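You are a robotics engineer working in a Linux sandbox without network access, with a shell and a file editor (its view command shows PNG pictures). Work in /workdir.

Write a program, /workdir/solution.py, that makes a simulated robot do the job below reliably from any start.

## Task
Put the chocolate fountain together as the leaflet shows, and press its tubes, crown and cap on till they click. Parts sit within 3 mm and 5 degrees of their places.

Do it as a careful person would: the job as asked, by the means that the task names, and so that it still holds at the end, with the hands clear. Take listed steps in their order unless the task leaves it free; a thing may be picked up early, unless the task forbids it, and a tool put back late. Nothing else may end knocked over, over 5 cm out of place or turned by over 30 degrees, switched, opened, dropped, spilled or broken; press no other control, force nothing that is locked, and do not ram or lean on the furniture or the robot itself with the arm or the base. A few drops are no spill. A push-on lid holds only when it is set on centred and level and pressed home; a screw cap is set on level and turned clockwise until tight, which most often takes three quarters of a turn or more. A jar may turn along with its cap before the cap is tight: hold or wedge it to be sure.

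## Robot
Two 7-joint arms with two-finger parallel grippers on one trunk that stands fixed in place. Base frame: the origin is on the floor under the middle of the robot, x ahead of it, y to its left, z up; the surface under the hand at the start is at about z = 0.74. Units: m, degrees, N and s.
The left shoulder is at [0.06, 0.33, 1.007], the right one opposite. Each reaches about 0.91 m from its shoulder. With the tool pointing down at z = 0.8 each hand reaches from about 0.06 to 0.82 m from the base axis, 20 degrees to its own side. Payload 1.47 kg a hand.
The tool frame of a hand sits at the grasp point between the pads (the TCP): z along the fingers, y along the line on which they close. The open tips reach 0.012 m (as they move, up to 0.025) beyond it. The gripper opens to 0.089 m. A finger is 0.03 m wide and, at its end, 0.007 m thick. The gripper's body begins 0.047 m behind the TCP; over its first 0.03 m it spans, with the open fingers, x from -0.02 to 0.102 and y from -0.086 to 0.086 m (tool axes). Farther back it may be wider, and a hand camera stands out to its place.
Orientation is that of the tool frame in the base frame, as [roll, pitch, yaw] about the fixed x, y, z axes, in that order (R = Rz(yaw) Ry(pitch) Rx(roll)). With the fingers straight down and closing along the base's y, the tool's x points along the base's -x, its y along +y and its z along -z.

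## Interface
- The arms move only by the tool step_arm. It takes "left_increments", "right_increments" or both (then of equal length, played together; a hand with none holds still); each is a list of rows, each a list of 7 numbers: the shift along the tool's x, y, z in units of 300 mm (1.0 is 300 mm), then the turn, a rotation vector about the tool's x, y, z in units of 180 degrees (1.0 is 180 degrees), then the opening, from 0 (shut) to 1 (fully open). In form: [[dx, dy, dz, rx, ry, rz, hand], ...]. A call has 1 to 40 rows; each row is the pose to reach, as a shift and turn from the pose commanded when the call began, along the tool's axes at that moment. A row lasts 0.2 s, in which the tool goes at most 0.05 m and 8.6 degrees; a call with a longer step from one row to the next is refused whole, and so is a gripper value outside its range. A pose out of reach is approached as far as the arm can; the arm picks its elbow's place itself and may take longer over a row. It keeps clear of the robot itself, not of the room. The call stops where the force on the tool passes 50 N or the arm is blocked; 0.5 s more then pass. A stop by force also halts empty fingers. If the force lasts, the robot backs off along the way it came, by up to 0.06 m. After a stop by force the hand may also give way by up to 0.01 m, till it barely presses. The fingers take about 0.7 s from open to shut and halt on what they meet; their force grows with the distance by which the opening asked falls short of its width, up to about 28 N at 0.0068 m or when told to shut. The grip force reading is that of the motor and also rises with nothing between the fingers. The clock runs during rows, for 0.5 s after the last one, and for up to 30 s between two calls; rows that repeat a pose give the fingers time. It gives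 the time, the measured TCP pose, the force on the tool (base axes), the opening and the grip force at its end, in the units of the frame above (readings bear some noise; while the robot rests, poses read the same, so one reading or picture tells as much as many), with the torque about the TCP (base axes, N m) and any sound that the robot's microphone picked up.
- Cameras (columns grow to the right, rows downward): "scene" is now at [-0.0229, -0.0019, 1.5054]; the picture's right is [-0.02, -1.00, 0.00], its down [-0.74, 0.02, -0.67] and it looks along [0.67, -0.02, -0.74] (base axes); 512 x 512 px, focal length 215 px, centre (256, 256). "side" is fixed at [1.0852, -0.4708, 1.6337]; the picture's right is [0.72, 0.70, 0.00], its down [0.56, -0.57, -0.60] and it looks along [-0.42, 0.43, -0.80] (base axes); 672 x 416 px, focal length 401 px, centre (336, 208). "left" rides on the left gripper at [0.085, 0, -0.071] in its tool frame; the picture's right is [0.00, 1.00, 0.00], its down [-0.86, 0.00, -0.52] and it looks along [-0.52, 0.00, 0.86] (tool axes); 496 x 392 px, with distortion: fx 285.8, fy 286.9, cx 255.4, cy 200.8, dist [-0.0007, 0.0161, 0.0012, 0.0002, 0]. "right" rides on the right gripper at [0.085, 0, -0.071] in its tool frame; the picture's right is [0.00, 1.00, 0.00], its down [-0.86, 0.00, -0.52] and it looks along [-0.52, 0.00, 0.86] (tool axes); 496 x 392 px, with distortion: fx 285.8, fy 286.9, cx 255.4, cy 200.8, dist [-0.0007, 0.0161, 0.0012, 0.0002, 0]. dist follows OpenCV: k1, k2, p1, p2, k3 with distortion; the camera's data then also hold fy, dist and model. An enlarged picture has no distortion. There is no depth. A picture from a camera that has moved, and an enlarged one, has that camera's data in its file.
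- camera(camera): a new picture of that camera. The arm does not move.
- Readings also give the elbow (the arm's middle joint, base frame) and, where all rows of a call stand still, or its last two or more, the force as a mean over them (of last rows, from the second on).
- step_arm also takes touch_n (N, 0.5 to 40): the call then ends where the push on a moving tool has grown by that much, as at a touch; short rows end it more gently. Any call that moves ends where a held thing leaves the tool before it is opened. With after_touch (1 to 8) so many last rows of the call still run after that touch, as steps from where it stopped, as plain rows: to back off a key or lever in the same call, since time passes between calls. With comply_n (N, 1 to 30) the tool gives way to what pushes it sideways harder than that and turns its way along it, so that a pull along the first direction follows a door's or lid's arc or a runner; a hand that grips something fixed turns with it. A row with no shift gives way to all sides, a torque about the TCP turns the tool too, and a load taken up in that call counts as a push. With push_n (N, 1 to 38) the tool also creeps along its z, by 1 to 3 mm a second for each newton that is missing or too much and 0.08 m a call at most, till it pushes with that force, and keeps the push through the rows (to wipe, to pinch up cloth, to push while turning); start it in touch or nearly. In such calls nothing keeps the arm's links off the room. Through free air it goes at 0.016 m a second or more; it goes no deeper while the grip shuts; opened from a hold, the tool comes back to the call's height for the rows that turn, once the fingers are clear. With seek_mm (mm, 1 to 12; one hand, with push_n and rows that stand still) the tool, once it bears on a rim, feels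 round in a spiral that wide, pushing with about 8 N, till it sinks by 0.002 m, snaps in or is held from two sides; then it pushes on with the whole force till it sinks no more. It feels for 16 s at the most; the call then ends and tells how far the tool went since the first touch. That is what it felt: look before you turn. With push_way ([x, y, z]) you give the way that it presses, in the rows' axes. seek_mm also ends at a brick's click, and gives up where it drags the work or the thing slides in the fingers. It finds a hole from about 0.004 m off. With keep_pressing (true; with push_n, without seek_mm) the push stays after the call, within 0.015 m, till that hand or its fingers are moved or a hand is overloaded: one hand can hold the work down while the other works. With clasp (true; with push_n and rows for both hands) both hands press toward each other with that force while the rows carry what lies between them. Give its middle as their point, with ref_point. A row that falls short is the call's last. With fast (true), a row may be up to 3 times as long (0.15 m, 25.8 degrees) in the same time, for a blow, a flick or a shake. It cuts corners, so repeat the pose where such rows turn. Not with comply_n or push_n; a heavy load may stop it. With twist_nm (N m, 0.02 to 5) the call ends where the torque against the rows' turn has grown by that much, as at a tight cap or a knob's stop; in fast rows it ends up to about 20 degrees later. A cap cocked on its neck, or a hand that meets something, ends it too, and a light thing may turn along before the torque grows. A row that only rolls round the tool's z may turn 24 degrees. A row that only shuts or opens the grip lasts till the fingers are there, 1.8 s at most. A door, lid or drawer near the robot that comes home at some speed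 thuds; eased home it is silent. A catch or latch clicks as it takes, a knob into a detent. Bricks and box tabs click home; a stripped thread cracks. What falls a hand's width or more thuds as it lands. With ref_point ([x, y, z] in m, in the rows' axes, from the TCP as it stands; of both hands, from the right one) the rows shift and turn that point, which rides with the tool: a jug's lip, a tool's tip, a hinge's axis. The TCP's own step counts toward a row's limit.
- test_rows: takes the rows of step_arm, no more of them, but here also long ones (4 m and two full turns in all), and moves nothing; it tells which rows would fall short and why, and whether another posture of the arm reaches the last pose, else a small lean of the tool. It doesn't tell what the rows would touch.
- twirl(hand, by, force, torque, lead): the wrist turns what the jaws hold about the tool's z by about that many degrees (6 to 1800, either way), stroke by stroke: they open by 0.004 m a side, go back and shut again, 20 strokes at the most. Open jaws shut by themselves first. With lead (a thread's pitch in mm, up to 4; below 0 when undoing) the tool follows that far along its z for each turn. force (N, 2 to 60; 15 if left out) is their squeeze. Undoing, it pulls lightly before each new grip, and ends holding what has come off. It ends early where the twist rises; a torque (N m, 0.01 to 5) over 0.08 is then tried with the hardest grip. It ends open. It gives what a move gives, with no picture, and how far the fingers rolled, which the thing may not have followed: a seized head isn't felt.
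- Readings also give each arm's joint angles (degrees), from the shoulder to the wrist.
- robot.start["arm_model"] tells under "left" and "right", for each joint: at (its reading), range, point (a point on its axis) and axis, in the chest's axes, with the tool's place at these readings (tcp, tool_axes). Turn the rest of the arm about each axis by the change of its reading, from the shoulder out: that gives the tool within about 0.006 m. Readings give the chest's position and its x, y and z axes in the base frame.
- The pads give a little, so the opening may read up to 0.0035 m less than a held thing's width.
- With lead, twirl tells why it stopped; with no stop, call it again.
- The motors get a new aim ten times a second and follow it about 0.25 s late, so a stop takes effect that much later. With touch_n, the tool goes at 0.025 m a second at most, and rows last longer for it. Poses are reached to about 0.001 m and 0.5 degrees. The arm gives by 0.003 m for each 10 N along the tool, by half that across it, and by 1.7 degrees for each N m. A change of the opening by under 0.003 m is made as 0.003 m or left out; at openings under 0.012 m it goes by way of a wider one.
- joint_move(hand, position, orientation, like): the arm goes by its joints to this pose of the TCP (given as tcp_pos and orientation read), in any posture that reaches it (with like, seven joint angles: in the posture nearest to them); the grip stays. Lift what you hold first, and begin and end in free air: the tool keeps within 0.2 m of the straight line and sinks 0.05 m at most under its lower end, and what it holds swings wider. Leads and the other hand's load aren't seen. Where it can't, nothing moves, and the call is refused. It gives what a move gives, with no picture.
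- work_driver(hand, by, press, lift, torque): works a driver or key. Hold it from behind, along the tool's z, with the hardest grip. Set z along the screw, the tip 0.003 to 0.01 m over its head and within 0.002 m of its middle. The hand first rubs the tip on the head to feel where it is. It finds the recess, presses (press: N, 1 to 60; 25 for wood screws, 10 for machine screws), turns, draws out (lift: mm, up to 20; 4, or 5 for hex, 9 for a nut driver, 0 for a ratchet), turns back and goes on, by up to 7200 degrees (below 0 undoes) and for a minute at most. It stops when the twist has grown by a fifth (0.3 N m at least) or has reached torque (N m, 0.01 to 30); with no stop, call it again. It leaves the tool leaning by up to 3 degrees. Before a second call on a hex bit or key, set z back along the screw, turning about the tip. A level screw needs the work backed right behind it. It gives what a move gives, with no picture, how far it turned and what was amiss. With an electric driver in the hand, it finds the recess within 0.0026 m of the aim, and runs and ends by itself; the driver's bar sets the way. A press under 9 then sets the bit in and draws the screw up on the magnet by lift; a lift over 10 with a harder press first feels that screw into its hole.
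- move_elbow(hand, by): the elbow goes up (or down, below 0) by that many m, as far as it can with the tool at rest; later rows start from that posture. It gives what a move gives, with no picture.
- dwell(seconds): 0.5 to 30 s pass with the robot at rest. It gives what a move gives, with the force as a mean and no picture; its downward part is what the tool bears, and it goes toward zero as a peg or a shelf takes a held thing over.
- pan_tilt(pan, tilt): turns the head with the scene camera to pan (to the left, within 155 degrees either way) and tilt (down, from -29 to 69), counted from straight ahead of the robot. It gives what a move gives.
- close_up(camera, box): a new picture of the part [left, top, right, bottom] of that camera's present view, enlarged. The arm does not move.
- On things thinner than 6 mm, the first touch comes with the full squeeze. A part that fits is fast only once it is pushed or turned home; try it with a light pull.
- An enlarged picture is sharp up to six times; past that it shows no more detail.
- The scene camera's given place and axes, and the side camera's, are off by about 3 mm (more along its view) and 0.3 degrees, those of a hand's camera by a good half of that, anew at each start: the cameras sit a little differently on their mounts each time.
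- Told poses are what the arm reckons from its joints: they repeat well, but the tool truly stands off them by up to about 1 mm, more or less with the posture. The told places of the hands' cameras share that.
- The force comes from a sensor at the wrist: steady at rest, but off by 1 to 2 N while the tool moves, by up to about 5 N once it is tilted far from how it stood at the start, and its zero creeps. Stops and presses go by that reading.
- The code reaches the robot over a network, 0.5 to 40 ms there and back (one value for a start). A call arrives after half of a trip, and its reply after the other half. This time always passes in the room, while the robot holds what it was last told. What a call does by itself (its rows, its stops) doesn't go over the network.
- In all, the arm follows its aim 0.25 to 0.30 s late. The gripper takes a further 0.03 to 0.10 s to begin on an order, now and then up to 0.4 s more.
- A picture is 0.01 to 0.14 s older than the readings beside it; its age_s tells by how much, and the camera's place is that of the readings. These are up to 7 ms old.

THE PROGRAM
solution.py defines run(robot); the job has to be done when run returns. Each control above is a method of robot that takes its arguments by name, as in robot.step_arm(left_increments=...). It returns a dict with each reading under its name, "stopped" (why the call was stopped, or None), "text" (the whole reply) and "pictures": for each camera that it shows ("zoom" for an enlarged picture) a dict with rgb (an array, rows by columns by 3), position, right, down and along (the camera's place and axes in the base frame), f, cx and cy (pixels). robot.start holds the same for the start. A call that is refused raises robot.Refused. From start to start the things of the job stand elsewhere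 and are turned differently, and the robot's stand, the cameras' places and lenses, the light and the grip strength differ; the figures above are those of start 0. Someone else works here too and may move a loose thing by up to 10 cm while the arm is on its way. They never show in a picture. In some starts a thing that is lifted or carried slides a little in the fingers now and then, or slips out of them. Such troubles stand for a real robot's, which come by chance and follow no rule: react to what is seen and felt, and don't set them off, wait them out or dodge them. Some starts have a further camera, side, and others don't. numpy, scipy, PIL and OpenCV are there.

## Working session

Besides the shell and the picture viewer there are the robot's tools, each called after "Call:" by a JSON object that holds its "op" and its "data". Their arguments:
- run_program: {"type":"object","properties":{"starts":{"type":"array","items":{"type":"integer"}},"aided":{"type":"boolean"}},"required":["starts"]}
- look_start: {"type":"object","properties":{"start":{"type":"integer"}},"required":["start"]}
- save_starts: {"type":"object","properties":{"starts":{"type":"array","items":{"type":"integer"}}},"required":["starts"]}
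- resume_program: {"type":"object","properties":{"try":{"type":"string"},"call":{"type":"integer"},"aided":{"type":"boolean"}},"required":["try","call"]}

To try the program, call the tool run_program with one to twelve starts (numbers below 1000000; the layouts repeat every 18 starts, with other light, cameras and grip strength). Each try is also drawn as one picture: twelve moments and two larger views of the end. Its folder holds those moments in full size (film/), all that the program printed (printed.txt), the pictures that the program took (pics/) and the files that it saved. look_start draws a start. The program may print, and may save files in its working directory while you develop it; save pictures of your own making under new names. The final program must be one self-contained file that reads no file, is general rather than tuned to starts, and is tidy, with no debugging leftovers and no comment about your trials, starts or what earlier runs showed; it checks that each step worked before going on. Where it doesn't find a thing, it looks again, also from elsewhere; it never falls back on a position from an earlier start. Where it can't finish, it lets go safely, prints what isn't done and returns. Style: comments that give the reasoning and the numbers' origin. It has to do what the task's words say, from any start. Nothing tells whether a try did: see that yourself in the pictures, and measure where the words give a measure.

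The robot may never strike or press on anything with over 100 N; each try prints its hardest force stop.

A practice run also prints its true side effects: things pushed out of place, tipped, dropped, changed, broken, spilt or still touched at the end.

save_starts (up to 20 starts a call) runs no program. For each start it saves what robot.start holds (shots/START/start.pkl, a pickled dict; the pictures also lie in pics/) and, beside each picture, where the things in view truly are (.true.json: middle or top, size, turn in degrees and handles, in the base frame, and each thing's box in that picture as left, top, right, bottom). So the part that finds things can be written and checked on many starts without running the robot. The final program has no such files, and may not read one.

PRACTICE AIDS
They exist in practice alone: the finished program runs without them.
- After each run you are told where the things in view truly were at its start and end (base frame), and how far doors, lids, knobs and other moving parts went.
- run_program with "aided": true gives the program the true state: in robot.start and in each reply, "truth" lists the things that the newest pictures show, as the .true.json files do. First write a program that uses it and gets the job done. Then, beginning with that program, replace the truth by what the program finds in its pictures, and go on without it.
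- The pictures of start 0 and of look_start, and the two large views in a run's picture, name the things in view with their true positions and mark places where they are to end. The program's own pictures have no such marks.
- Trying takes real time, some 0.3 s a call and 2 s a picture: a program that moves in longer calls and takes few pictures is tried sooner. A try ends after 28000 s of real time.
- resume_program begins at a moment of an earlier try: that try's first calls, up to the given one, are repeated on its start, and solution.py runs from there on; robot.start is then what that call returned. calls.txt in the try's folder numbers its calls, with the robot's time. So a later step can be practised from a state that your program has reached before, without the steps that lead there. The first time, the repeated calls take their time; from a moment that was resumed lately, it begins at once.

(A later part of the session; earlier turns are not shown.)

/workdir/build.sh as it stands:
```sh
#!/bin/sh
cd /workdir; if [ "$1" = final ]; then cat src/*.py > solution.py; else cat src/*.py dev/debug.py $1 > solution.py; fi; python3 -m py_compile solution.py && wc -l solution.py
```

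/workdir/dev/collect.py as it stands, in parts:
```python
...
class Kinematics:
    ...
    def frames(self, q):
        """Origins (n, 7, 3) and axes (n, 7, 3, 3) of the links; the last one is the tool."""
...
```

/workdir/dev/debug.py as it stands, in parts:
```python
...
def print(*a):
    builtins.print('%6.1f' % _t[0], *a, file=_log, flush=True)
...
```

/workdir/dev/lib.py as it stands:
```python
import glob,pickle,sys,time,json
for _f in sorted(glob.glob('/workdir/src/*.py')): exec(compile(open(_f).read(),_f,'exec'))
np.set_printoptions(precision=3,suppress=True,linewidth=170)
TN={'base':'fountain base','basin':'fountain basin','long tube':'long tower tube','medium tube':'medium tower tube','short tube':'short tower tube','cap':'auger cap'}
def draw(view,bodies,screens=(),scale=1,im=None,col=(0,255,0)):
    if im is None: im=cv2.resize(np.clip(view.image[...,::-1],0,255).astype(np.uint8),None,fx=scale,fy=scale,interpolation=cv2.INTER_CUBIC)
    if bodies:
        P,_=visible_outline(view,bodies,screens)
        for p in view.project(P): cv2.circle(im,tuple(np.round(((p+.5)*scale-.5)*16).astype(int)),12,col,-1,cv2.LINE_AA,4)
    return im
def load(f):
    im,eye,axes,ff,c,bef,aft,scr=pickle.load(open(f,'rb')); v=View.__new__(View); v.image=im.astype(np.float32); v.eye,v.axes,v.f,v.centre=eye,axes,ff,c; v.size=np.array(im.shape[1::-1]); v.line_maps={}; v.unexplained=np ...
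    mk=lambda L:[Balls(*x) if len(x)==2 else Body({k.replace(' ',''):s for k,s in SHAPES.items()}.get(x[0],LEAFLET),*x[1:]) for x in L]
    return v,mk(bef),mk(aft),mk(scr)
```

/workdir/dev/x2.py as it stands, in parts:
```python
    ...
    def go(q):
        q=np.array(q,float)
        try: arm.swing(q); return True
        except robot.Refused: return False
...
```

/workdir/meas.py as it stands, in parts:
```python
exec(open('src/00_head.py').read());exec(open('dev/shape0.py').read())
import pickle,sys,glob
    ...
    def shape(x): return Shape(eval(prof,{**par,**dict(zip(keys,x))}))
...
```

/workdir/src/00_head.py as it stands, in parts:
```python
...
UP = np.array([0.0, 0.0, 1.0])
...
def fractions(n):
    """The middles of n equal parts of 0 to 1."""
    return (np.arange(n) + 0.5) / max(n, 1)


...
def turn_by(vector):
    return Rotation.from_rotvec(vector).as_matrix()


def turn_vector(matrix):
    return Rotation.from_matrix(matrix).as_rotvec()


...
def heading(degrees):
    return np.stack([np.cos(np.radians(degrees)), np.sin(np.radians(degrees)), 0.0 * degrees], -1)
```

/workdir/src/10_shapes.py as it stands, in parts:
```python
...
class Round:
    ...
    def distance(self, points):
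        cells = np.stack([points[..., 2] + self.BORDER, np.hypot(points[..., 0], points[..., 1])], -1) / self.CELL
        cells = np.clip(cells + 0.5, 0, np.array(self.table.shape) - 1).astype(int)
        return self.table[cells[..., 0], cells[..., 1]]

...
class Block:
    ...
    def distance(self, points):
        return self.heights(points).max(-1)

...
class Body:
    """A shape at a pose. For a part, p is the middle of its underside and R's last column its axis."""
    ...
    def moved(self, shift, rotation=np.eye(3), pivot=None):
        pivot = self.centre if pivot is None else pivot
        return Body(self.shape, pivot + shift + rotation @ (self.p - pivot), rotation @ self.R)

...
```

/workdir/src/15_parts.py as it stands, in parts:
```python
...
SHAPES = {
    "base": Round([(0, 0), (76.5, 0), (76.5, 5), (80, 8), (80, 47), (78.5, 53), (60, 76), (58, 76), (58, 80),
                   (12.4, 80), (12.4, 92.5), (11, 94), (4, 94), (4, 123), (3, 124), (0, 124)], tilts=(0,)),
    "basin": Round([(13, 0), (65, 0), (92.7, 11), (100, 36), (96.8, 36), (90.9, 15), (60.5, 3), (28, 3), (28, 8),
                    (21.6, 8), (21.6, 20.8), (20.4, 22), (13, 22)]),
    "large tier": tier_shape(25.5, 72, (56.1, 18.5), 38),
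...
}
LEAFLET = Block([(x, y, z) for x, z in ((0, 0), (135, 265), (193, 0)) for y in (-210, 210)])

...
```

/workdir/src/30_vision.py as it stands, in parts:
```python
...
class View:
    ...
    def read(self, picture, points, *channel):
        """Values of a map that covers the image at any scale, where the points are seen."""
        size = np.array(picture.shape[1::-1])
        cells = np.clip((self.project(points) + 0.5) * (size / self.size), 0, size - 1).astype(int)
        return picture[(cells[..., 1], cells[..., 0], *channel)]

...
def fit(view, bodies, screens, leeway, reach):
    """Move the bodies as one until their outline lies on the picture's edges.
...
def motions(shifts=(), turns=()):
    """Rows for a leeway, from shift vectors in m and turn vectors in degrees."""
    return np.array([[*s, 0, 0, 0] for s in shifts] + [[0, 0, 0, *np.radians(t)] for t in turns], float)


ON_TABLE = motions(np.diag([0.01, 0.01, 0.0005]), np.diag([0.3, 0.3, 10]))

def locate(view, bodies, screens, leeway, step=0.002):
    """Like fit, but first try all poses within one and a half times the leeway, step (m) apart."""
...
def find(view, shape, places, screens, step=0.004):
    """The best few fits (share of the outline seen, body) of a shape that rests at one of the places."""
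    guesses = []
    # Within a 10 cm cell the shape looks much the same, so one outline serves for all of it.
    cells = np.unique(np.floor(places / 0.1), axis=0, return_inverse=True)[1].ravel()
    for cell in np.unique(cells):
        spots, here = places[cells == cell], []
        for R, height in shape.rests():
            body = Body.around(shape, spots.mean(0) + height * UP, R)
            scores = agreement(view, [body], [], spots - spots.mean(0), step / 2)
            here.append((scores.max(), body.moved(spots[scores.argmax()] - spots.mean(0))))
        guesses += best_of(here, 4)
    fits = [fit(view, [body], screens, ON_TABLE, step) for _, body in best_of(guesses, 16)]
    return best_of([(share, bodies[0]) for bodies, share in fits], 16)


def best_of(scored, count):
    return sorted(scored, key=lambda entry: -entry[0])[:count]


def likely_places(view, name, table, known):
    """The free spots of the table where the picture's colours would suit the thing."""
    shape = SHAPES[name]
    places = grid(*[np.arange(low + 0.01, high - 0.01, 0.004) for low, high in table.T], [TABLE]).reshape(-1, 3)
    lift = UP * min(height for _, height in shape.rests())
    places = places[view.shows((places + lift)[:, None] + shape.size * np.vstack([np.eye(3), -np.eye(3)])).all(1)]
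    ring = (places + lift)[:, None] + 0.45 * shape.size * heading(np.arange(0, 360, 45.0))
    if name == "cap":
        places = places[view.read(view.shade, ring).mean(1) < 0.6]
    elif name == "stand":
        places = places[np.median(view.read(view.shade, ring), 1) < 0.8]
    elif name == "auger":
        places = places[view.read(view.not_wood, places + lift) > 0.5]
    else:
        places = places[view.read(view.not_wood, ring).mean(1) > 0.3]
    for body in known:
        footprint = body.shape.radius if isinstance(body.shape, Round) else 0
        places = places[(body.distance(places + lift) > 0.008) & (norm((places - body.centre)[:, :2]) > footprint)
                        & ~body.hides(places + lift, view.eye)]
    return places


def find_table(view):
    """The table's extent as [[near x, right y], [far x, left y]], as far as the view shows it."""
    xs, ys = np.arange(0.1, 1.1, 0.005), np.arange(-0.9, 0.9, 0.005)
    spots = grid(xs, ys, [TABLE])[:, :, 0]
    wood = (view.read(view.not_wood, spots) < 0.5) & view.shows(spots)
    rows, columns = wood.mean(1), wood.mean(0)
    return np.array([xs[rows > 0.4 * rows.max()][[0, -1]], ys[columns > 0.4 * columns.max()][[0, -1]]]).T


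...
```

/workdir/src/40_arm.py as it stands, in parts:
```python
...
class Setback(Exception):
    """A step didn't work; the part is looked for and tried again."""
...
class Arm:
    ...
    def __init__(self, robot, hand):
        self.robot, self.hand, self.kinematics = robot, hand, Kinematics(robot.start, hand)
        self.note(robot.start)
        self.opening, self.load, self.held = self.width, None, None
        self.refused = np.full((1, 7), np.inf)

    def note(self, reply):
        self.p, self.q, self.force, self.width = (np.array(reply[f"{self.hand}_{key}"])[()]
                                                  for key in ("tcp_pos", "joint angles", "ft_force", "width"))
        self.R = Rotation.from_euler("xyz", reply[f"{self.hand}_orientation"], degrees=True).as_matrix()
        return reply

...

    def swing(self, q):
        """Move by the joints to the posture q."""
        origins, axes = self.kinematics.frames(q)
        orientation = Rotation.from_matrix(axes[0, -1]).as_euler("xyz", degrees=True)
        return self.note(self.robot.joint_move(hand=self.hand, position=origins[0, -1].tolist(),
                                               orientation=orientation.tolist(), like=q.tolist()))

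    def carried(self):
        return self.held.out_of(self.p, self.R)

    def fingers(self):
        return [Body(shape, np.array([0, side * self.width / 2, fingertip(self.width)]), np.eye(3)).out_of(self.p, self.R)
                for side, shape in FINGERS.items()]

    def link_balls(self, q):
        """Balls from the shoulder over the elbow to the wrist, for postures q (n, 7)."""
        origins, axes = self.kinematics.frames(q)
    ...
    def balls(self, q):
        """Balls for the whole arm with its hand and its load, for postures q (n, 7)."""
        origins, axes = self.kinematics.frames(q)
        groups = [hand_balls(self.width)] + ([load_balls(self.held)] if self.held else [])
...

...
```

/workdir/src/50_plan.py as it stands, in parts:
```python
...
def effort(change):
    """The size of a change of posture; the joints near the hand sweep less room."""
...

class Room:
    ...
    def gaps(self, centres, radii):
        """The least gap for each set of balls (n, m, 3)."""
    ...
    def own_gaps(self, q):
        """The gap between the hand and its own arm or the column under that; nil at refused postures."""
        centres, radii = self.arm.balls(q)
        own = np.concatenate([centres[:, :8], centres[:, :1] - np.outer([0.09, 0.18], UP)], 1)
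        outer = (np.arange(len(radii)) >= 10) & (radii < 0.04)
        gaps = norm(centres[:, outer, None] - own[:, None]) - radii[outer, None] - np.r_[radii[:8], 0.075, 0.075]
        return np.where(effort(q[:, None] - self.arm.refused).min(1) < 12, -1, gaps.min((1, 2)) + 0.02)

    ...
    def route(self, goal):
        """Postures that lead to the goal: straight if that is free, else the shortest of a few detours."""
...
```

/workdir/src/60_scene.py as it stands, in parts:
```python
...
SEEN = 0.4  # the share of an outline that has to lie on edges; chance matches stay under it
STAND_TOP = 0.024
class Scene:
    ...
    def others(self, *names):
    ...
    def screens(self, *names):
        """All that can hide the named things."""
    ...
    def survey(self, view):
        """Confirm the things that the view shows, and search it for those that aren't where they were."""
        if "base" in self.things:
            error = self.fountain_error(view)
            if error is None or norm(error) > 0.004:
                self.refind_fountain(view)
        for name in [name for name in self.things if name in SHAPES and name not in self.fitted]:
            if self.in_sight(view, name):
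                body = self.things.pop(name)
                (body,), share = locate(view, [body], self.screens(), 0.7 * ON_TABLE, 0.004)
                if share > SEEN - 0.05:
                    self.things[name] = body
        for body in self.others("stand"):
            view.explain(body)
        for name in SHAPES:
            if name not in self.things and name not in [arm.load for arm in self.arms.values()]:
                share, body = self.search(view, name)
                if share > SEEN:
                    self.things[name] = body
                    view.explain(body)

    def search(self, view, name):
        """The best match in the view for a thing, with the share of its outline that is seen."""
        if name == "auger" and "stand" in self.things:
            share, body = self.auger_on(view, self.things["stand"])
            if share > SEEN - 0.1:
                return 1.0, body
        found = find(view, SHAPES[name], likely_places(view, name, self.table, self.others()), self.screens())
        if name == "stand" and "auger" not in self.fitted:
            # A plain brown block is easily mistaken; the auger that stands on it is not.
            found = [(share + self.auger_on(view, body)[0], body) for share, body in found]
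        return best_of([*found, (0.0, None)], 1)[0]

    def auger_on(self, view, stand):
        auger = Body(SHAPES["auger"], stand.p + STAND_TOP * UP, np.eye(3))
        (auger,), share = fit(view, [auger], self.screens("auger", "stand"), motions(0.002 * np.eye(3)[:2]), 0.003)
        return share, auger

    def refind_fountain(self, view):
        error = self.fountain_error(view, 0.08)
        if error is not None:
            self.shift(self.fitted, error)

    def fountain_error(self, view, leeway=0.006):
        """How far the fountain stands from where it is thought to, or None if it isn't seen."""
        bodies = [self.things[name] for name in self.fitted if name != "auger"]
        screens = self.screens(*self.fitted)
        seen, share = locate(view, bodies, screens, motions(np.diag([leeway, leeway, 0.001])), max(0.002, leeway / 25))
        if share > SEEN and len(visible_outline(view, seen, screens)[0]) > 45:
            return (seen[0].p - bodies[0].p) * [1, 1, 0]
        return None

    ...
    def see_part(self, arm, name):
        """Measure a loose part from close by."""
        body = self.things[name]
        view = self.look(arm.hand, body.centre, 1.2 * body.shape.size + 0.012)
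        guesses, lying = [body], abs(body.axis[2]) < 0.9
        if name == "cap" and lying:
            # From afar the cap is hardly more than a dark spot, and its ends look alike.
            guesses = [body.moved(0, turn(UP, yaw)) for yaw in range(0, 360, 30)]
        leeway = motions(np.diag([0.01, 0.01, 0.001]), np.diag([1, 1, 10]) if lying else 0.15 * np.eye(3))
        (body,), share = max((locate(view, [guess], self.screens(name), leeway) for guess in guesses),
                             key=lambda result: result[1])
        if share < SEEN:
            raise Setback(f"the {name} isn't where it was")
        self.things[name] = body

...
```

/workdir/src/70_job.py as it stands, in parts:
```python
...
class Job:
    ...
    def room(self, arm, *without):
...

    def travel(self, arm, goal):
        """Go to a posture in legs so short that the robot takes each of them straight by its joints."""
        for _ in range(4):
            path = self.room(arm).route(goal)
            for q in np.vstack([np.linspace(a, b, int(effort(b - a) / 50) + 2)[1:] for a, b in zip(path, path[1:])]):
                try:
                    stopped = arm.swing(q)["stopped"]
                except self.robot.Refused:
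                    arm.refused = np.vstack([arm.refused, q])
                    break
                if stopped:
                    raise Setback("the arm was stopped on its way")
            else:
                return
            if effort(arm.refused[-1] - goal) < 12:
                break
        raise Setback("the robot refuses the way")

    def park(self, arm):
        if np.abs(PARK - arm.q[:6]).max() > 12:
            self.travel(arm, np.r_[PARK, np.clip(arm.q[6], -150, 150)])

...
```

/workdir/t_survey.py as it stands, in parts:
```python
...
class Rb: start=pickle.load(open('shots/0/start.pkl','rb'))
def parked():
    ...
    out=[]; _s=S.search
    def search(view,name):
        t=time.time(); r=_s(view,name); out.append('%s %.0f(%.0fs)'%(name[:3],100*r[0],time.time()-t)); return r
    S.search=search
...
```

```bash
cd /workdir && cat runs/014_start0/log.txt | sed 's/p \[.*w 1[0-9.]*//' | cut -c8-90 | tr -s ' ' | tr '\n' ';' | sed 's/joint r //g'
```

```text
[ 6.3 32.6 3.7 101.1 -31.3 1.4 -150.6];#1 dq 0 [6 33 4 101 -31 2 -151] ;#2 dq 0 [6 30 4 101 -32 1 -150] ;#3 dq 1 [5 33 5 101 -32 2 -150] ;#4 dq 1 [6 30 4 101 -32 11 -150] ;#5 dq 2 [6 33 4 101 -33 2 -149] ;#6 dq 3 [8 30 2 102 -28 1 -138] ;#7 dq 3 [5 33 4 101 -35 1 -148] ;#8 dq 1 [6 30 4 101 -46 1 -151] ;#9 dq 3 [5 33 5 101 -34 1 -148] ;#10 dq 5 [5 30 5 100 -36 -8 -146] ;#11 dq 6 [4 33 6 100 -37 2 -146] ;#12 dq 5 [-0 30 5 100 -37 2 -146] ;#13 dq 3 [5 33 5 101 -34 2 -148] ;#14 step_ r [-84.9 0.3 -84.9] ;[ -5.7 24. 20.4 95.6 -26. 17.9 -158.8];#15 dq 0 [-6 24 20 96 -26 18 -159] ;#16 dq 1 [-4 -10 -1 110 0 30 -150] ;#17 dq 2 [-4 -10 -1 110 0 10 -150] ;#18 dq 2 [-4 -10 -1 110 -2 -0 -148] ;#19 dq 4 [-6 -10 0 110 -4 -10 -146] ;#20 dq 6 [-11 -10 4 110 -2 -25 -147] ;#21 dq 1 [-6 -10 0 110 -0 -45 -150] ;#22 dq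 1 [-6 -10 1 110 -0 30 -100] ;#23 dq 1 [-6 -10 1 110 -1 10 -99] ;#24 dq 1 [-6 -10 1 110 -1 -0 -99] ;#25 dq 2 [-7 -10 2 110 -2 -10 -98] ;#26 dq 1 [-6 -10 1 110 -1 -25 -99] ;#27 dq 2 [-7 -10 2 110 -1 -45 -99] ;#28 dq 1 [-6 -10 1 110 0 30 0] ;#29 dq 1 [-6 -10 1 110 -1 10 1] ;#30 dq 1 [-6 -10 1 110 -1 -0 1] ;#31 dq 1 [-6 -10 1 110 -1 -10 1] ;#32 dq 2 [-8 -10 2 110 -0 -25 1] ;#33 dq 2 [-7 -10 2 110 -0 -45 1] ;#34 dq 4 [-9 -10 4 110 1 30 99] ;#35 dq 3 [-8 -10 3 110 3 10 98] ;#36 dq 4 [-8 -10 3 110 4 0 97] ;#37 dq 6 [-4 -10 -0 110 6 -10 94] ;#38 dq 7 [2 -10 -6 110 3 -26 96] ;#39 dq 2 [-3 -10 -1 110 1 -45 99] ;
```

```bash
cd /workdir && python3 - <<'E'
import sys; sys.argv=['x']
exec(open('t_survey.py').read().split("if __name__")[0])
a=parked()[1]; q0=np.array([6.3,32.6,3.7,101.1,-31.3,1.4,-150.6])
F,tb=pickle.load(open('pics/found_108.pkl','rb')); L=Body(LEAFLET,*F['leaflet']); print(L.p,L.R[:,0])
a.width=.018
for q in ([7,32,7,95,-82,-28,-125],[-3,21,10,98,-74,-31,-112],[1,28,-4,81,-78,-23,-111],[15,17,5,93,-95,-26,-124]):
    Q=np.linspace(q0,q,5); o,R=a.kinematics.frames(Q); c,r=a.balls(Q)
    print(o[:,-1].round(2).tolist(), R[-1,-1][:,2], (L.distance(c)-r).min(1), Rotation.from_matrix(R[-1,-1]).as_euler('xyz',degrees=True))
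E
```

```text
[0.869 0.238 0.74 ] [ 0.999 -0.035  0.   ]
[[0.77, -0.17, 0.92], [0.77, -0.13, 0.95], [0.75, -0.08, 0.98], [0.72, -0.04, 1.0], [0.68, -0.0, 1.01]] [ 0.616  0.649 -0.446] [0.177 0.154 0.174 0.209 0.25 ] [-168.329   62.93  -120.448]
[[0.77, -0.17, 0.92], [0.78, -0.15, 0.99], [0.77, -0.13, 1.05], [0.74, -0.1, 1.1], [0.7, -0.08, 1.14]] [ 0.758  0.6   -0.256] [0.177 0.161 0.193 0.238 0.29 ] [ 148.069   72.454 -174.84 ]
[[0.77, -0.17, 0.92], [0.8, -0.18, 0.99], [0.81, -0.19, 1.06], [0.81, -0.19, 1.12], [0.8, -0.19, 1.17]] [ 0.913  0.335 -0.234] [0.177 0.184 0.192 0.195 0.222] [-162.457   75.771 -141.798]
[[0.77, -0.17, 0.92], [0.76, -0.11, 1.0], [0.73, -0.04, 1.07], [0.68, 0.02, 1.12], [0.62, 0.05, 1.15]] [ 0.632  0.701 -0.331] [0.177 0.173 0.233 0.303 0.374] [-126.784   56.421  -73.977]
```

View /workdir/runs/012_start0/film.png

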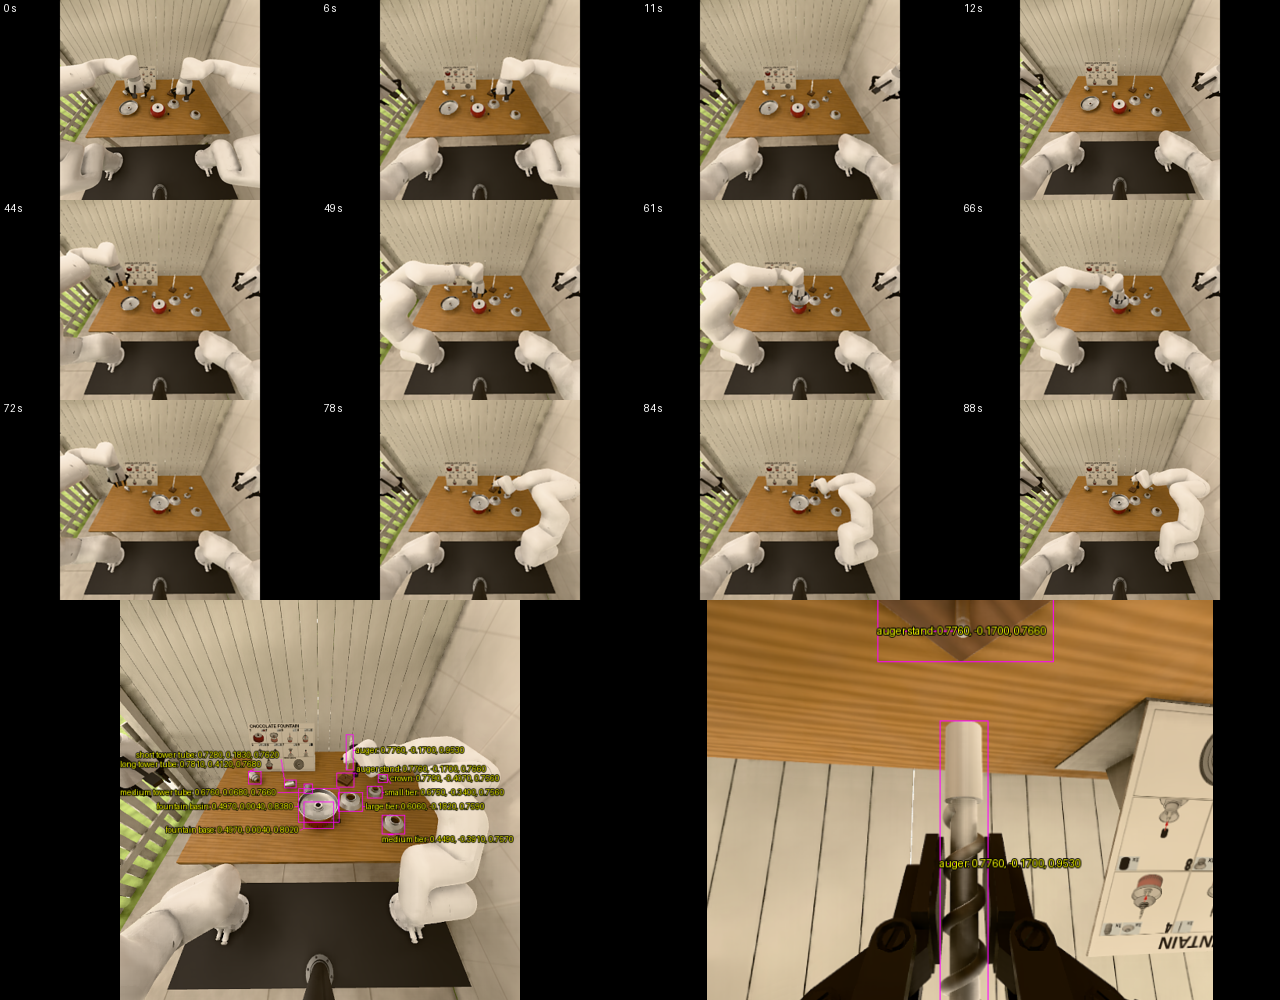

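```bash
cd /workdir && python3 - <<'E'
s=open('dev/x2.py').read()
a,b=s.index("    go(q0)\n    for d"),s.index("ARM=")
s=s[:a]+'''    for q in ([7,32,7,95,-82,-28,-125],[1,28,-4,81,-78,-23,-111]):
        for s in (1,.75,.5,.25):
            print('s',s)
            if go(q0+s*(np.array(q)-q0)): break
        for s in np.arange(s+.25,1.1,.25): go(q0+s*(np.array(q)-q0))
        print('back')
        if not go(q0):
            for s in (.75,.5,.25,0): go(q0+s*(np.array(q)-q0))
'''+s[b:]
open('dev/x2.py','w').write(s)
E
./build.sh dev/x2.py
```

```text
1504 solution.py
```

Call:
{"op": "resume_program", "data": {"try": "012_start0", "call": 55}}

```text
start 0: the program ran to its end; ended at 102 s after 16 calls; force stops 0; side effects: choc auger is still touched; picture: runs/015_start0/film.png
truly, at the start (base frame, m): fountain base middle [0.497, 0.004, 0.802], turned 86.0 degrees; fountain basin middle [0.547, 0.324, 0.758], turned 26.0 degrees; auger middle [0.776, -0.171, 0.873], turned -127.0 degrees; large tier middle [0.606, -0.182, 0.759], turned -95.0 degrees; medium tier middle [0.449, -0.391, 0.757], turned 136.0 degrees; small tier middle [0.675, -0.34, 0.756], turned -98.0 degrees; long tower tube middle [0.781, 0.412, 0.768], turned 42.0 degrees; medium tower tube middle [0.676, 0.068, 0.766], turned 179.0 degrees; short tower tube middle [0.728, 0.183, 0.762], turned 151.0 degrees; crown middle [0.779, -0.407, 0.756], turned -84.0 degrees; auger cap middle [0.459, -0.106, 0.749], turned 175.0 degrees
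truly, at the end (base frame, m): fountain base middle [0.497, 0.004, 0.802], turned 86.0 degrees; fountain basin middle [0.497, 0.004, 0.838], turned -14.0 degrees; auger middle [0.776, -0.171, 0.954], turned -126.0 degrees; large tier middle [0.606, -0.182, 0.759], turned -95.0 degrees; medium tier middle [0.449, -0.391, 0.757], turned 136.0 degrees; small tier middle [0.675, -0.34, 0.756], turned -98.0 degrees; long tower tube middle [0.781, 0.412, 0.768], turned 42.0 degrees; medium tower tube middle [0.676, 0.068, 0.766], turned 179.0 degrees; short tower tube middle [0.728, 0.183, 0.762], turned 151.0 degrees; crown middle [0.779, -0.407, 0.756], turned -84.0 degrees; auger stand middle [0.776, -0.17, 0.766], turned -127.0 degrees
t 102 cpu 0 clicks 0 #1 !! REFUSED joint_move [7 32 7 95 -82 -28 -125] it found no way there; nothing mo; #4 !! REFUSED joint_move [6 33 4 101 -31 1 -151] it found no way there; nothing mov; #9 !! REFUSED joint_move [1 28 -4 81 -78 -23 -111] it found no way there; nothing m; #12 !! REFUSED joint_move [6 33 4 101 -31 1 -151] it found no way there; nothing mo
```

```bash
cd /workdir && cat runs/015_start0/log.txt | sed 's/p \[.*w 1[0-9.]*//' | cut -c8-90 | tr -s ' ' | tr '\n' ';' | sed 's/joint r //g'
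```

```text
[ 6.3 32.6 3.7 101.1 -31.3 1.4 -150.6];s 1;#1 !! REFUSED joint_move [7 32 7 95 -82 -28 -125] it found no way there; nothing mo;s 0.75;#2 dq 1 [7 32 6 96 -70 -21 -130] ;#3 dq 1 [8 32 6 95 -81 -28 -126] ;back;#4 !! REFUSED joint_move [6 33 4 101 -31 1 -151] it found no way there; nothing mov;#5 dq 4 [8 32 4 95 -73 -21 -127] ;#6 dq 6 [8 33 4 97 -62 -14 -132] ;#7 dq 3 [6 33 5 99 -47 -6 -141] ;#8 dq 5 [5 33 5 101 -36 2 -147] ;s 1;#9 !! REFUSED joint_move [1 28 -4 81 -78 -23 -111] it found no way there; nothing m;s 0.75;#10 dq 4 [2 29 -0 87 -63 -17 -125] ;#11 dq 0 [1 28 -4 81 -78 -23 -111] ;back;#12 !! REFUSED joint_move [6 33 4 101 -31 1 -151] it found no way there; nothing mo;#13 dq 2 [3 29 -3 86 -65 -17 -122] ;#14 dq 2 [4 30 -1 91 -56 -11 -129] ;#15 dq 2 [5 32 1 96 -45 -5 -138] ;#16 dq 3 [5 33 4 101 -35 2 -148] ;
```

```bash
cd /workdir && cat > ed.py <<'E'
def sub(f,*pairs):
    s=open(f).read()
    for a,b in zip(pairs[::2],pairs[1::2]):
        assert s.count(a)==1,(f,s.count(a),a[:70])
        s=s.replace(a,b)
    open(f,'w').write(s)
def between(f,a,b,new):
    s=open(f).read(); i=s.index(a); j=s.index(b,i+1) if b else len(s)
    open(f,'w').write(s[:i]+new+s[j:])
E
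python3 - <<'E'
from ed import *
between('src/70_job.py','    def travel(','    def park(','''    def travel(self, arm, goal):
        """Go to a posture in legs so short that the robot takes each of them straight by its joints."""
        path = self.room(arm).route(goal)
        for q in np.vstack([np.linspace(a, b, int(effort(b - a) / 50) + 2)[1:] for a, b in zip(path, path[1:])]):
            arm.swing(q)

''')
between('src/40_arm.py','    def swing(','    def carried(','''    def swing(self, q):
        """Move by the joints to the posture q. With a load, long moves may be refused: they are halved."""
        origins, axes = self.kinematics.frames(q)
        orientation = Rotation.from_matrix(axes[0, -1]).as_euler("xyz", degrees=True)
        try:
            reply = self.robot.joint_move(hand=self.hand, position=origins[0, -1].tolist(),
                                          orientation=orientation.tolist(), like=q.tolist())
        except self.robot.Refused:
            if effort(q - self.q) < 8:
                raise Setback("the robot refuses the way") from None
            self.swing((self.q + q) / 2)
            return self.swing(q)
        if self.note(reply)["stopped"]:
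            raise Setback("the arm was stopped on its way")

''')
sub('src/40_arm.py',"        self.refused = np.full((1, 7), np.inf)\n","")
sub('src/50_plan.py',"        return np.where(effort(q[:, None] - self.arm.refused).min(1) < 12, -1, gaps.min((1, 2)) + 0.02)","        return gaps.min((1, 2)) + 0.02","; nil at refused postures","")
sub('src/30_vision.py',"ON_TABLE = motions(np.diag([0.01, 0.01, 0.0005]), np.diag([0.3, 0.3, 10]))","ON_TABLE = motions(np.diag([0.01, 0.01, 0.0001]), np.diag([0.1, 0.1, 10]))")
between('src/60_scene.py','    def search(','    def refind_fountain(','''    def search(self, view, name):
        """The best match in the view for a thing, with the share of its outline that is seen."""
        if name == "auger" and "stand" in self.things:
            share, body = self.auger_on(view, self.things["stand"])
            if share > SEEN:
                return share, body
        found = find(view, SHAPES[name], likely_places(view, name, self.table, self.others()), self.screens())
        if name == "auger":
            found = [(auger_share(view, share, body), body) for share, body in found]
        if name == "stand" and "auger" not in self.fitted:
            # A plain brown block is easily mistaken; the auger that stands on it is not.
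            found = [(share + self.auger_on(view, body)[0], body) for share, body in found]
        return best_of([*found, (0.0, None)], 1)[0]

    def auger_on(self, view, stand):
        auger = Body(SHAPES["auger"], stand.p + STAND_TOP * UP, np.eye(3))
        leeway = motions(0.002 * np.eye(3)[:2], 0.3 * np.eye(3)[:2])
        (seen,), share = fit(view, [auger], self.screens("auger", "stand"), leeway, 0.003)
        return auger_share(view, share, seen), auger.moved((seen.p - auger.p) * [1, 1, 0])

''')
sub('src/60_scene.py',"leeway = motions(np.diag([0.01, 0.01, 0.001]), np.diag([1, 1, 10]) if lying","leeway = motions(np.diag([0.01, 0.01, 0.0001]), np.diag([0.3, 0.3, 10]) if lying")
sub('src/30_vision.py','def find_table(view):','''def auger_share(view, share, auger):
    """The thread hides about half of the shaft's edges and wood grain mimics them, so colour counts too."""
    shaft = auger.p + np.outer(fractions(20) * auger.shape.height, auger.axis)
    return (share + 0.25) * view.read(view.not_wood, shaft).mean()


def find_table(view):''')
E
./build.sh; export OMP_NUM_THREADS=1 OPENBLAS_NUM_THREADS=1; (python3 t_survey.py runs/007* runs/012_start7 runs/012_start0 > /tmp/a.txt 2>&1 &  python3 t_survey.py runs/008* runs/012_start1 runs/012_start2 > /tmp/b.txt 2>&1; wait); cat /tmp/a.txt /tmp/b.txt
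```

```text
1491 solution.py
108 24s bas 59(1s) bas 87(1s) lar 88(1s) med 91(1s) sma 89(1s) sta 115(1s) aug 70(0s) lon 78(4s) med 71(4s) sho 70(4s) cro 70(4s) cap 38(1s) NO cap
109 27s bas 72(1s) bas 88(1s) lar 94(1s) med 92(1s) sma 89(1s) sta 123(1s) aug 68(0s) lon 68(5s) med 76(5s) sho 68(5s) cro 72(4s) cap 57(1s)
110 24s bas 69(1s) bas 85(1s) lar 94(1s) med 92(1s) sma 73(1s) sta 123(1s) aug 66(0s) lon 79(4s) med 76(4s) sho 76(4s) cro 75(4s) cap 60(1s) BAD crown [ 4. -3.  1.]
111 25s bas 73(1s) bas 89(1s) lar 93(1s) med 90(1s) sma 92(1s) sta 128(1s) aug 72(0s) lon 76(5s) med 78(4s) sho 75(4s) cro 87(4s) cap 59(1s)
112 28s bas 76(1s) bas 90(1s) lar 89(1s) med 86(1s) sma 89(1s) sta 142(1s) aug 77(0s) lon 76(5s) med 70(5s) sho 68(5s) cro 74(5s) cap 51(1s) BAD cap [ 141. -136.   -0.]
113 27s bas 61(1s) bas 86(1s) lar 89(1s) med 88(1s) sma 81(1s) sta 100(1s) aug 69(0s) lon 74(5s) med 69(5s) sho 63(5s) cro 71(4s) cap 46(1s)
114 26s bas 72(1s) bas 88(1s) lar 92(1s) med 90(1s) sma 81(1s) sta 134(1s) aug 67(0s) lon 71(5s) med 62(5s) sho 74(5s) cro 72(4s) cap 48(1s)
115 27s bas 69(1s) bas 86(1s) lar 86(1s) med 87(1s) sma 86(1s) sta 111(1s) aug 70(0s) lon 69(5s) med 75(5s) sho 55(5s) cro 67(4s) cap 67(1s)
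116 25s bas 67(1s) bas 89(1s) lar 94(1s) med 93(1s) sma 90(1s) sta 112(1s) aug 67(0s) lon 62(5s) med 69(5s) sho 77(5s) cro 74(4s) cap 63(1s)
7 26s bas 60(1s) bas 74(1s) lar 91(1s) med 89(1s) sma 86(1s) sta 106(1s) aug 64(0s) lon 71(5s) med 76(5s) sho 47(4s) cro 66(4s) cap 67(1s) BAD short tube [-6. -2.  0.]
0 25s bas 72(1s) bas 87(1s) lar 92(1s) med 92(1s) sma 90(1s) sta 119(1s) aug 70(0s) lon 79(5s) med 73(5s) sho 70(4s) cro 74(4s) cap 59(1s)
117 24s bas 54(1s) bas 81(1s) lar 90(1s) med 87(1s) sma 87(1s) sta 109(1s) aug 68(0s) lon 73(5s) med 76(4s) sho 65(4s) cro 73(4s) cap 48(1s)
118 24s bas 74(1s) bas 89(1s) lar 89(1s) med 90(1s) sma 89(1s) sta 116(1s) aug 70(0s) lon 75(4s) med 71(4s) sho 72(4s) cro 73(3s) cap 44(1s)
119 24s bas 66(1s) bas 85(1s) lar 88(1s) med 88(1s) sma 89(1s) sta 119(1s) aug 75(0s) lon 80(4s) med 56(4s) sho 71(4s) cro 76(4s) cap 52(1s)
120 21s bas 75(1s) bas 90(1s) lar 94(1s) med 93(1s) sma 67(1s) sta 107(1s) aug 70(0s) lon 49(4s) med 70(4s) sho 66(4s) cro 73(3s) cap 41(1s)
121 22s bas 65(1s) bas 89(1s) lar 94(1s) med 93(1s) sma 93(1s) sta 142(1s) aug 75(0s) lon 78(4s) med 27(4s) sho 72(4s) cro 76(3s) cap 66(1s) NO medium tube
122 24s bas 70(1s) bas 91(1s) lar 93(1s) med 93(1s) sma 91(1s) sta 120(1s) aug 68(0s) lon 73(5s) med 57(4s) sho 67(4s) cro 75(4s) cap 54(1s)
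123 23s bas 76(1s) bas 90(1s) lar 92(1s) med 92(1s) sma 92(1s) sta 113(1s) aug 72(0s) lon 77(4s) med 57(4s) sho 73(4s) cro 78(3s) cap 48(1s)
124 22s bas 83(1s) bas 48(1s) lar 91(1s) med 93(1s) sma 92(1s) sta 139(1s) aug 73(0s) lon 80(4s) med 81(4s) sho 70(4s) cro 74(3s) cap 59(1s) BAD medium tube [ 5.  1. -0.] BAD short tube [7. 3. 0.] BAD crown [ 5. -2.  0.]
125 23s bas 62(1s) bas 84(1s) lar 91(1s) med 90(1s) sma 88(1s) sta 129(1s) aug 68(0s) lon 73(4s) med 69(4s) sho 74(4s) cro 78(3s) cap 47(1s)
1 27s bas 74(1s) bas 87(1s) lar 91(1s) med 90(1s) sma 86(1s) sta 137(1s) aug 73(0s) lon 73(5s) med 82(5s) sho 73(5s) cro 75(4s) cap 54(1s) BAD cap [-41. 142.  -0.]
2 25s bas 59(1s) bas 83(1s) lar 96(1s) med 93(1s) sma 75(1s) sta 128(1s) aug 68(0s) lon 81(5s) med 76(4s) sho 73(4s) cro 72(4s) cap 55(1s)
```

```bash
cd /workdir && python3 - <<'E'
import cv2,numpy as np
ims=[cv2.imread('pics/s_%d.jpg'%s) for s in (112,1,121,124)]
ims=[cv2.resize(i[int(.12*i.shape[0]):int(.8*i.shape[0]),int(.15*i.shape[1]):int(.8*i.shape[1])],(1000,520),interpolation=cv2.INTER_AREA) for i in ims]
cv2.imwrite('pics/m.png',np.vstack([np.hstack(ims[:2]),np.hstack(ims[2:])]))
E
```

```text
(no output)
```

View /workdir/pics/m.png

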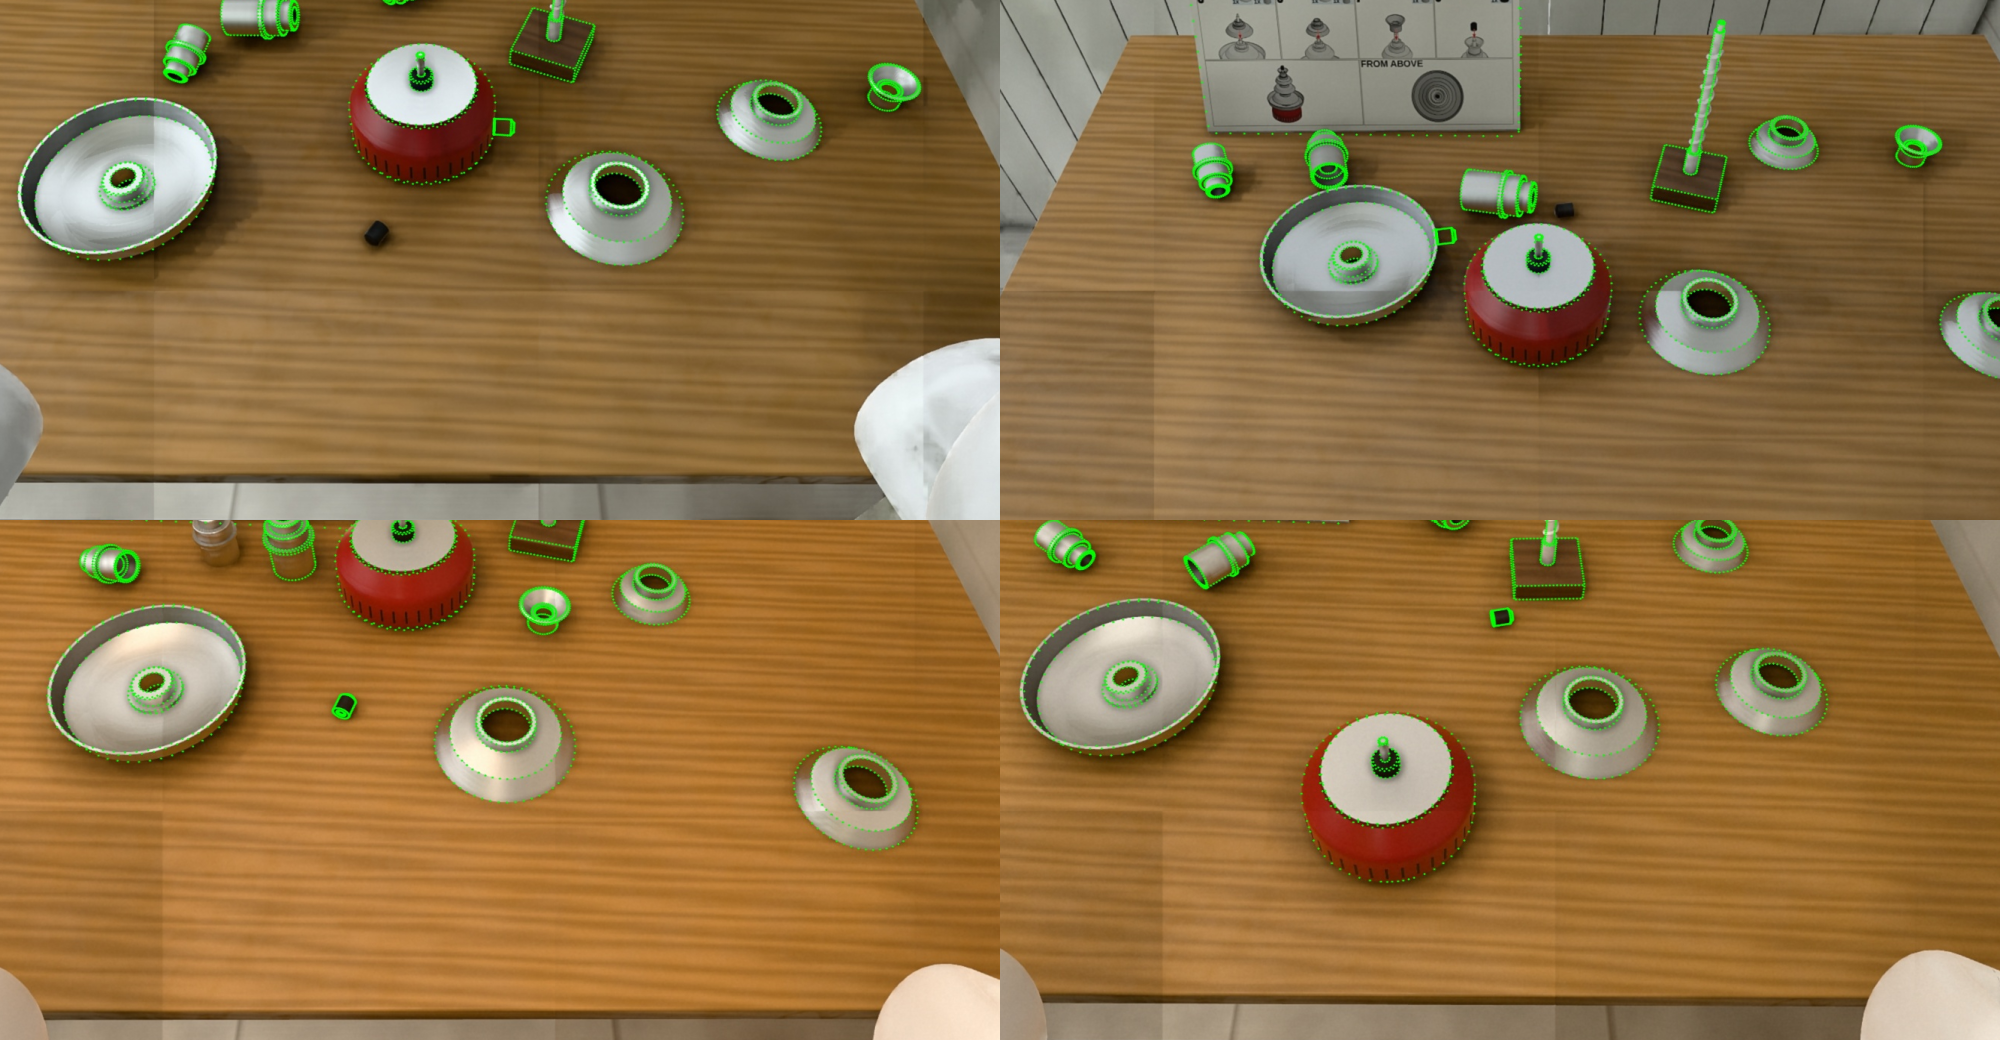

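```bash
cd /workdir && python3 - <<'E'
from ed import *
sub('src/30_vision.py',"ON_TABLE = motions(np.diag([0.01, 0.01, 0.0001]), np.diag([0.1, 0.1, 10]))","""# How a thing on the table may be off; height and tilt only make up for the camera's own errors.
ON_TABLE = motions(np.diag([0.01, 0.01, 0.001]), np.diag([0.3, 0.3, 10]))


def settled(seen, resting):
    \"\"\"The body where it was seen, but at the height and tilt at which it has to rest.\"\"\"
    rotation = turn_by(turn_vector(seen.R @ resting.R.T) * UP)
    return resting.moved((seen.centre - resting.centre) * LEVEL, rotation)""",
"""    fits = [fit(view, [body], screens, ON_TABLE, step) for _, body in best_of(guesses, 16)]
    return best_of([(share, bodies[0]) for bodies, share in fits], 16)
""","""    fits = [(*fit(view, [body], screens, ON_TABLE, step), body) for _, body in best_of(guesses, 16)]
    return [(share, settled(seen, body)) for (seen,), share, body in fits]
""")
sub('src/00_head.py','HANDS =','LEVEL = np.array([1.0, 1.0, 0.0])\nHANDS =')
between('src/30_vision.py','    ring = (places + lift)','    for body in known:','''    ring = (places + lift)[:, None] + 0.45 * shape.size * heading(np.arange(0, 360, 45.0))
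    if name == "stand":
        suits = np.median(view.read(view.shade, ring), 1) < 0.8
    elif name in PLASTIC:
        dark = view.read(view.shade, places + lift) < 0.6
        suits = (view.read(view.not_wood, places + lift) > 0.5) & (dark == (name == "cap"))
    else:
        # Upright steel mirrors the wood near the table, but not at its top.
        rings = [ring, ring - lift + 0.8 * shape.height * UP]
        suits = view.read(view.not_wood, np.array(rings)).mean(2).max(0) > 0.3
    places = places[suits]
''')
between('src/30_vision.py','def auger_share(','def find_table(','''def plastic_share(view, share, body):
    """Auger and cap show few edges, and grain and shadows mimic those, so their colour counts too."""
    core = body.p + np.outer(fractions(20) * body.shape.height, body.axis)
    return (share + 0.25) * view.read(view.not_wood, core).mean()


''')
sub('src/15_parts.py','LEAFLET = Block','PLASTIC = ("auger", "cap")\nLEAFLET = Block')
sub('src/60_scene.py','''        if name == "auger":
            found = [(auger_share(''','''        if name in PLASTIC:
            found = [(plastic_share(''',"return auger_share(view, share, seen), auger.moved((seen.p - auger.p) * [1, 1, 0])","return plastic_share(view, share, seen), settled(seen, auger)",
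"""                (body,), share = locate(view, [body], self.screens(), 0.7 * ON_TABLE, 0.004)
                if share > SEEN - 0.05:
                    self.things[name] = body
""","""                (seen,), share = locate(view, [body], self.screens(), 0.7 * ON_TABLE, 0.004)
                if share > SEEN - 0.05:
                    self.things[name] = settled(seen, body)
""","(seen[0].p - bodies[0].p) * [1, 1, 0]","(seen[0].p - bodies[0].p) * LEVEL")
E
./build.sh; sed -i "s/out.append('%s %.0f(%.0fs)'%(name\[:3\],100\*r\[0\],time.time()-t))/out.append('%.0f'%(100*r[0]))/" t_survey.py; export OMP_NUM_THREADS=1 OPENBLAS_NUM_THREADS=1; (python3 t_survey.py runs/007* runs/012_start7 runs/012_start0 > /tmp/a.txt 2>&1 &  python3 t_survey.py runs/008* runs/012_start1 runs/012_start2 > /tmp/b.txt 2>&1; wait); cat /tmp/a.txt /tmp/b.txt
```

```text
1502 solution.py
108 30s 64 88 88 92 89 118 71 78 70 71 69 62
109 29s 72 87 93 91 90 131 69 68 76 68 72 70
110 26s 74 85 95 94 74 128 65 79 76 76 74 66
111 28s 73 88 93 91 92 128 73 77 78 75 87 63
112 30s 76 90 89 86 89 148 77 76 71 68 75 65
113 28s 65 87 89 89 82 115 67 74 69 63 70 60
114 28s 73 87 92 89 82 135 67 72 62 74 73 64
115 29s 71 86 87 88 86 111 70 71 75 54 67 77
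116 29s 66 89 94 93 91 116 67 61 69 78 74 77
7 31s 64 82 92 89 87 108 63 69 77 47 67 79 BAD short tube [-7. -2.  0.]
0 31s 73 87 91 91 90 118 69 80 73 70 74 56
117 30s 58 89 92 87 88 115 68 72 77 65 72 55
118 28s 75 90 91 90 89 123 70 76 71 72 73 60
119 28s 73 84 89 89 90 118 75 80 57 73 75 76
120 25s 75 90 94 94 68 121 69 48 70 67 74 57
121 24s 67 89 94 94 94 142 75 78 82 71 77 73
122 26s 71 92 94 93 91 121 69 73 57 67 74 66
123 25s 77 90 92 92 92 116 72 77 57 73 77 64
124 26s 83 89 92 93 92 138 73 80 82 71 74 71 BAD medium tube [5. 1. 0.] BAD short tube [8. 3. 0.] BAD crown [ 5. -2.  1.]
125 28s 67 87 91 91 88 129 68 73 69 73 76 61
1 33s 75 89 90 90 86 135 74 73 81 73 76 66
2 31s 71 86 96 94 74 125 68 81 76 73 72 64
```

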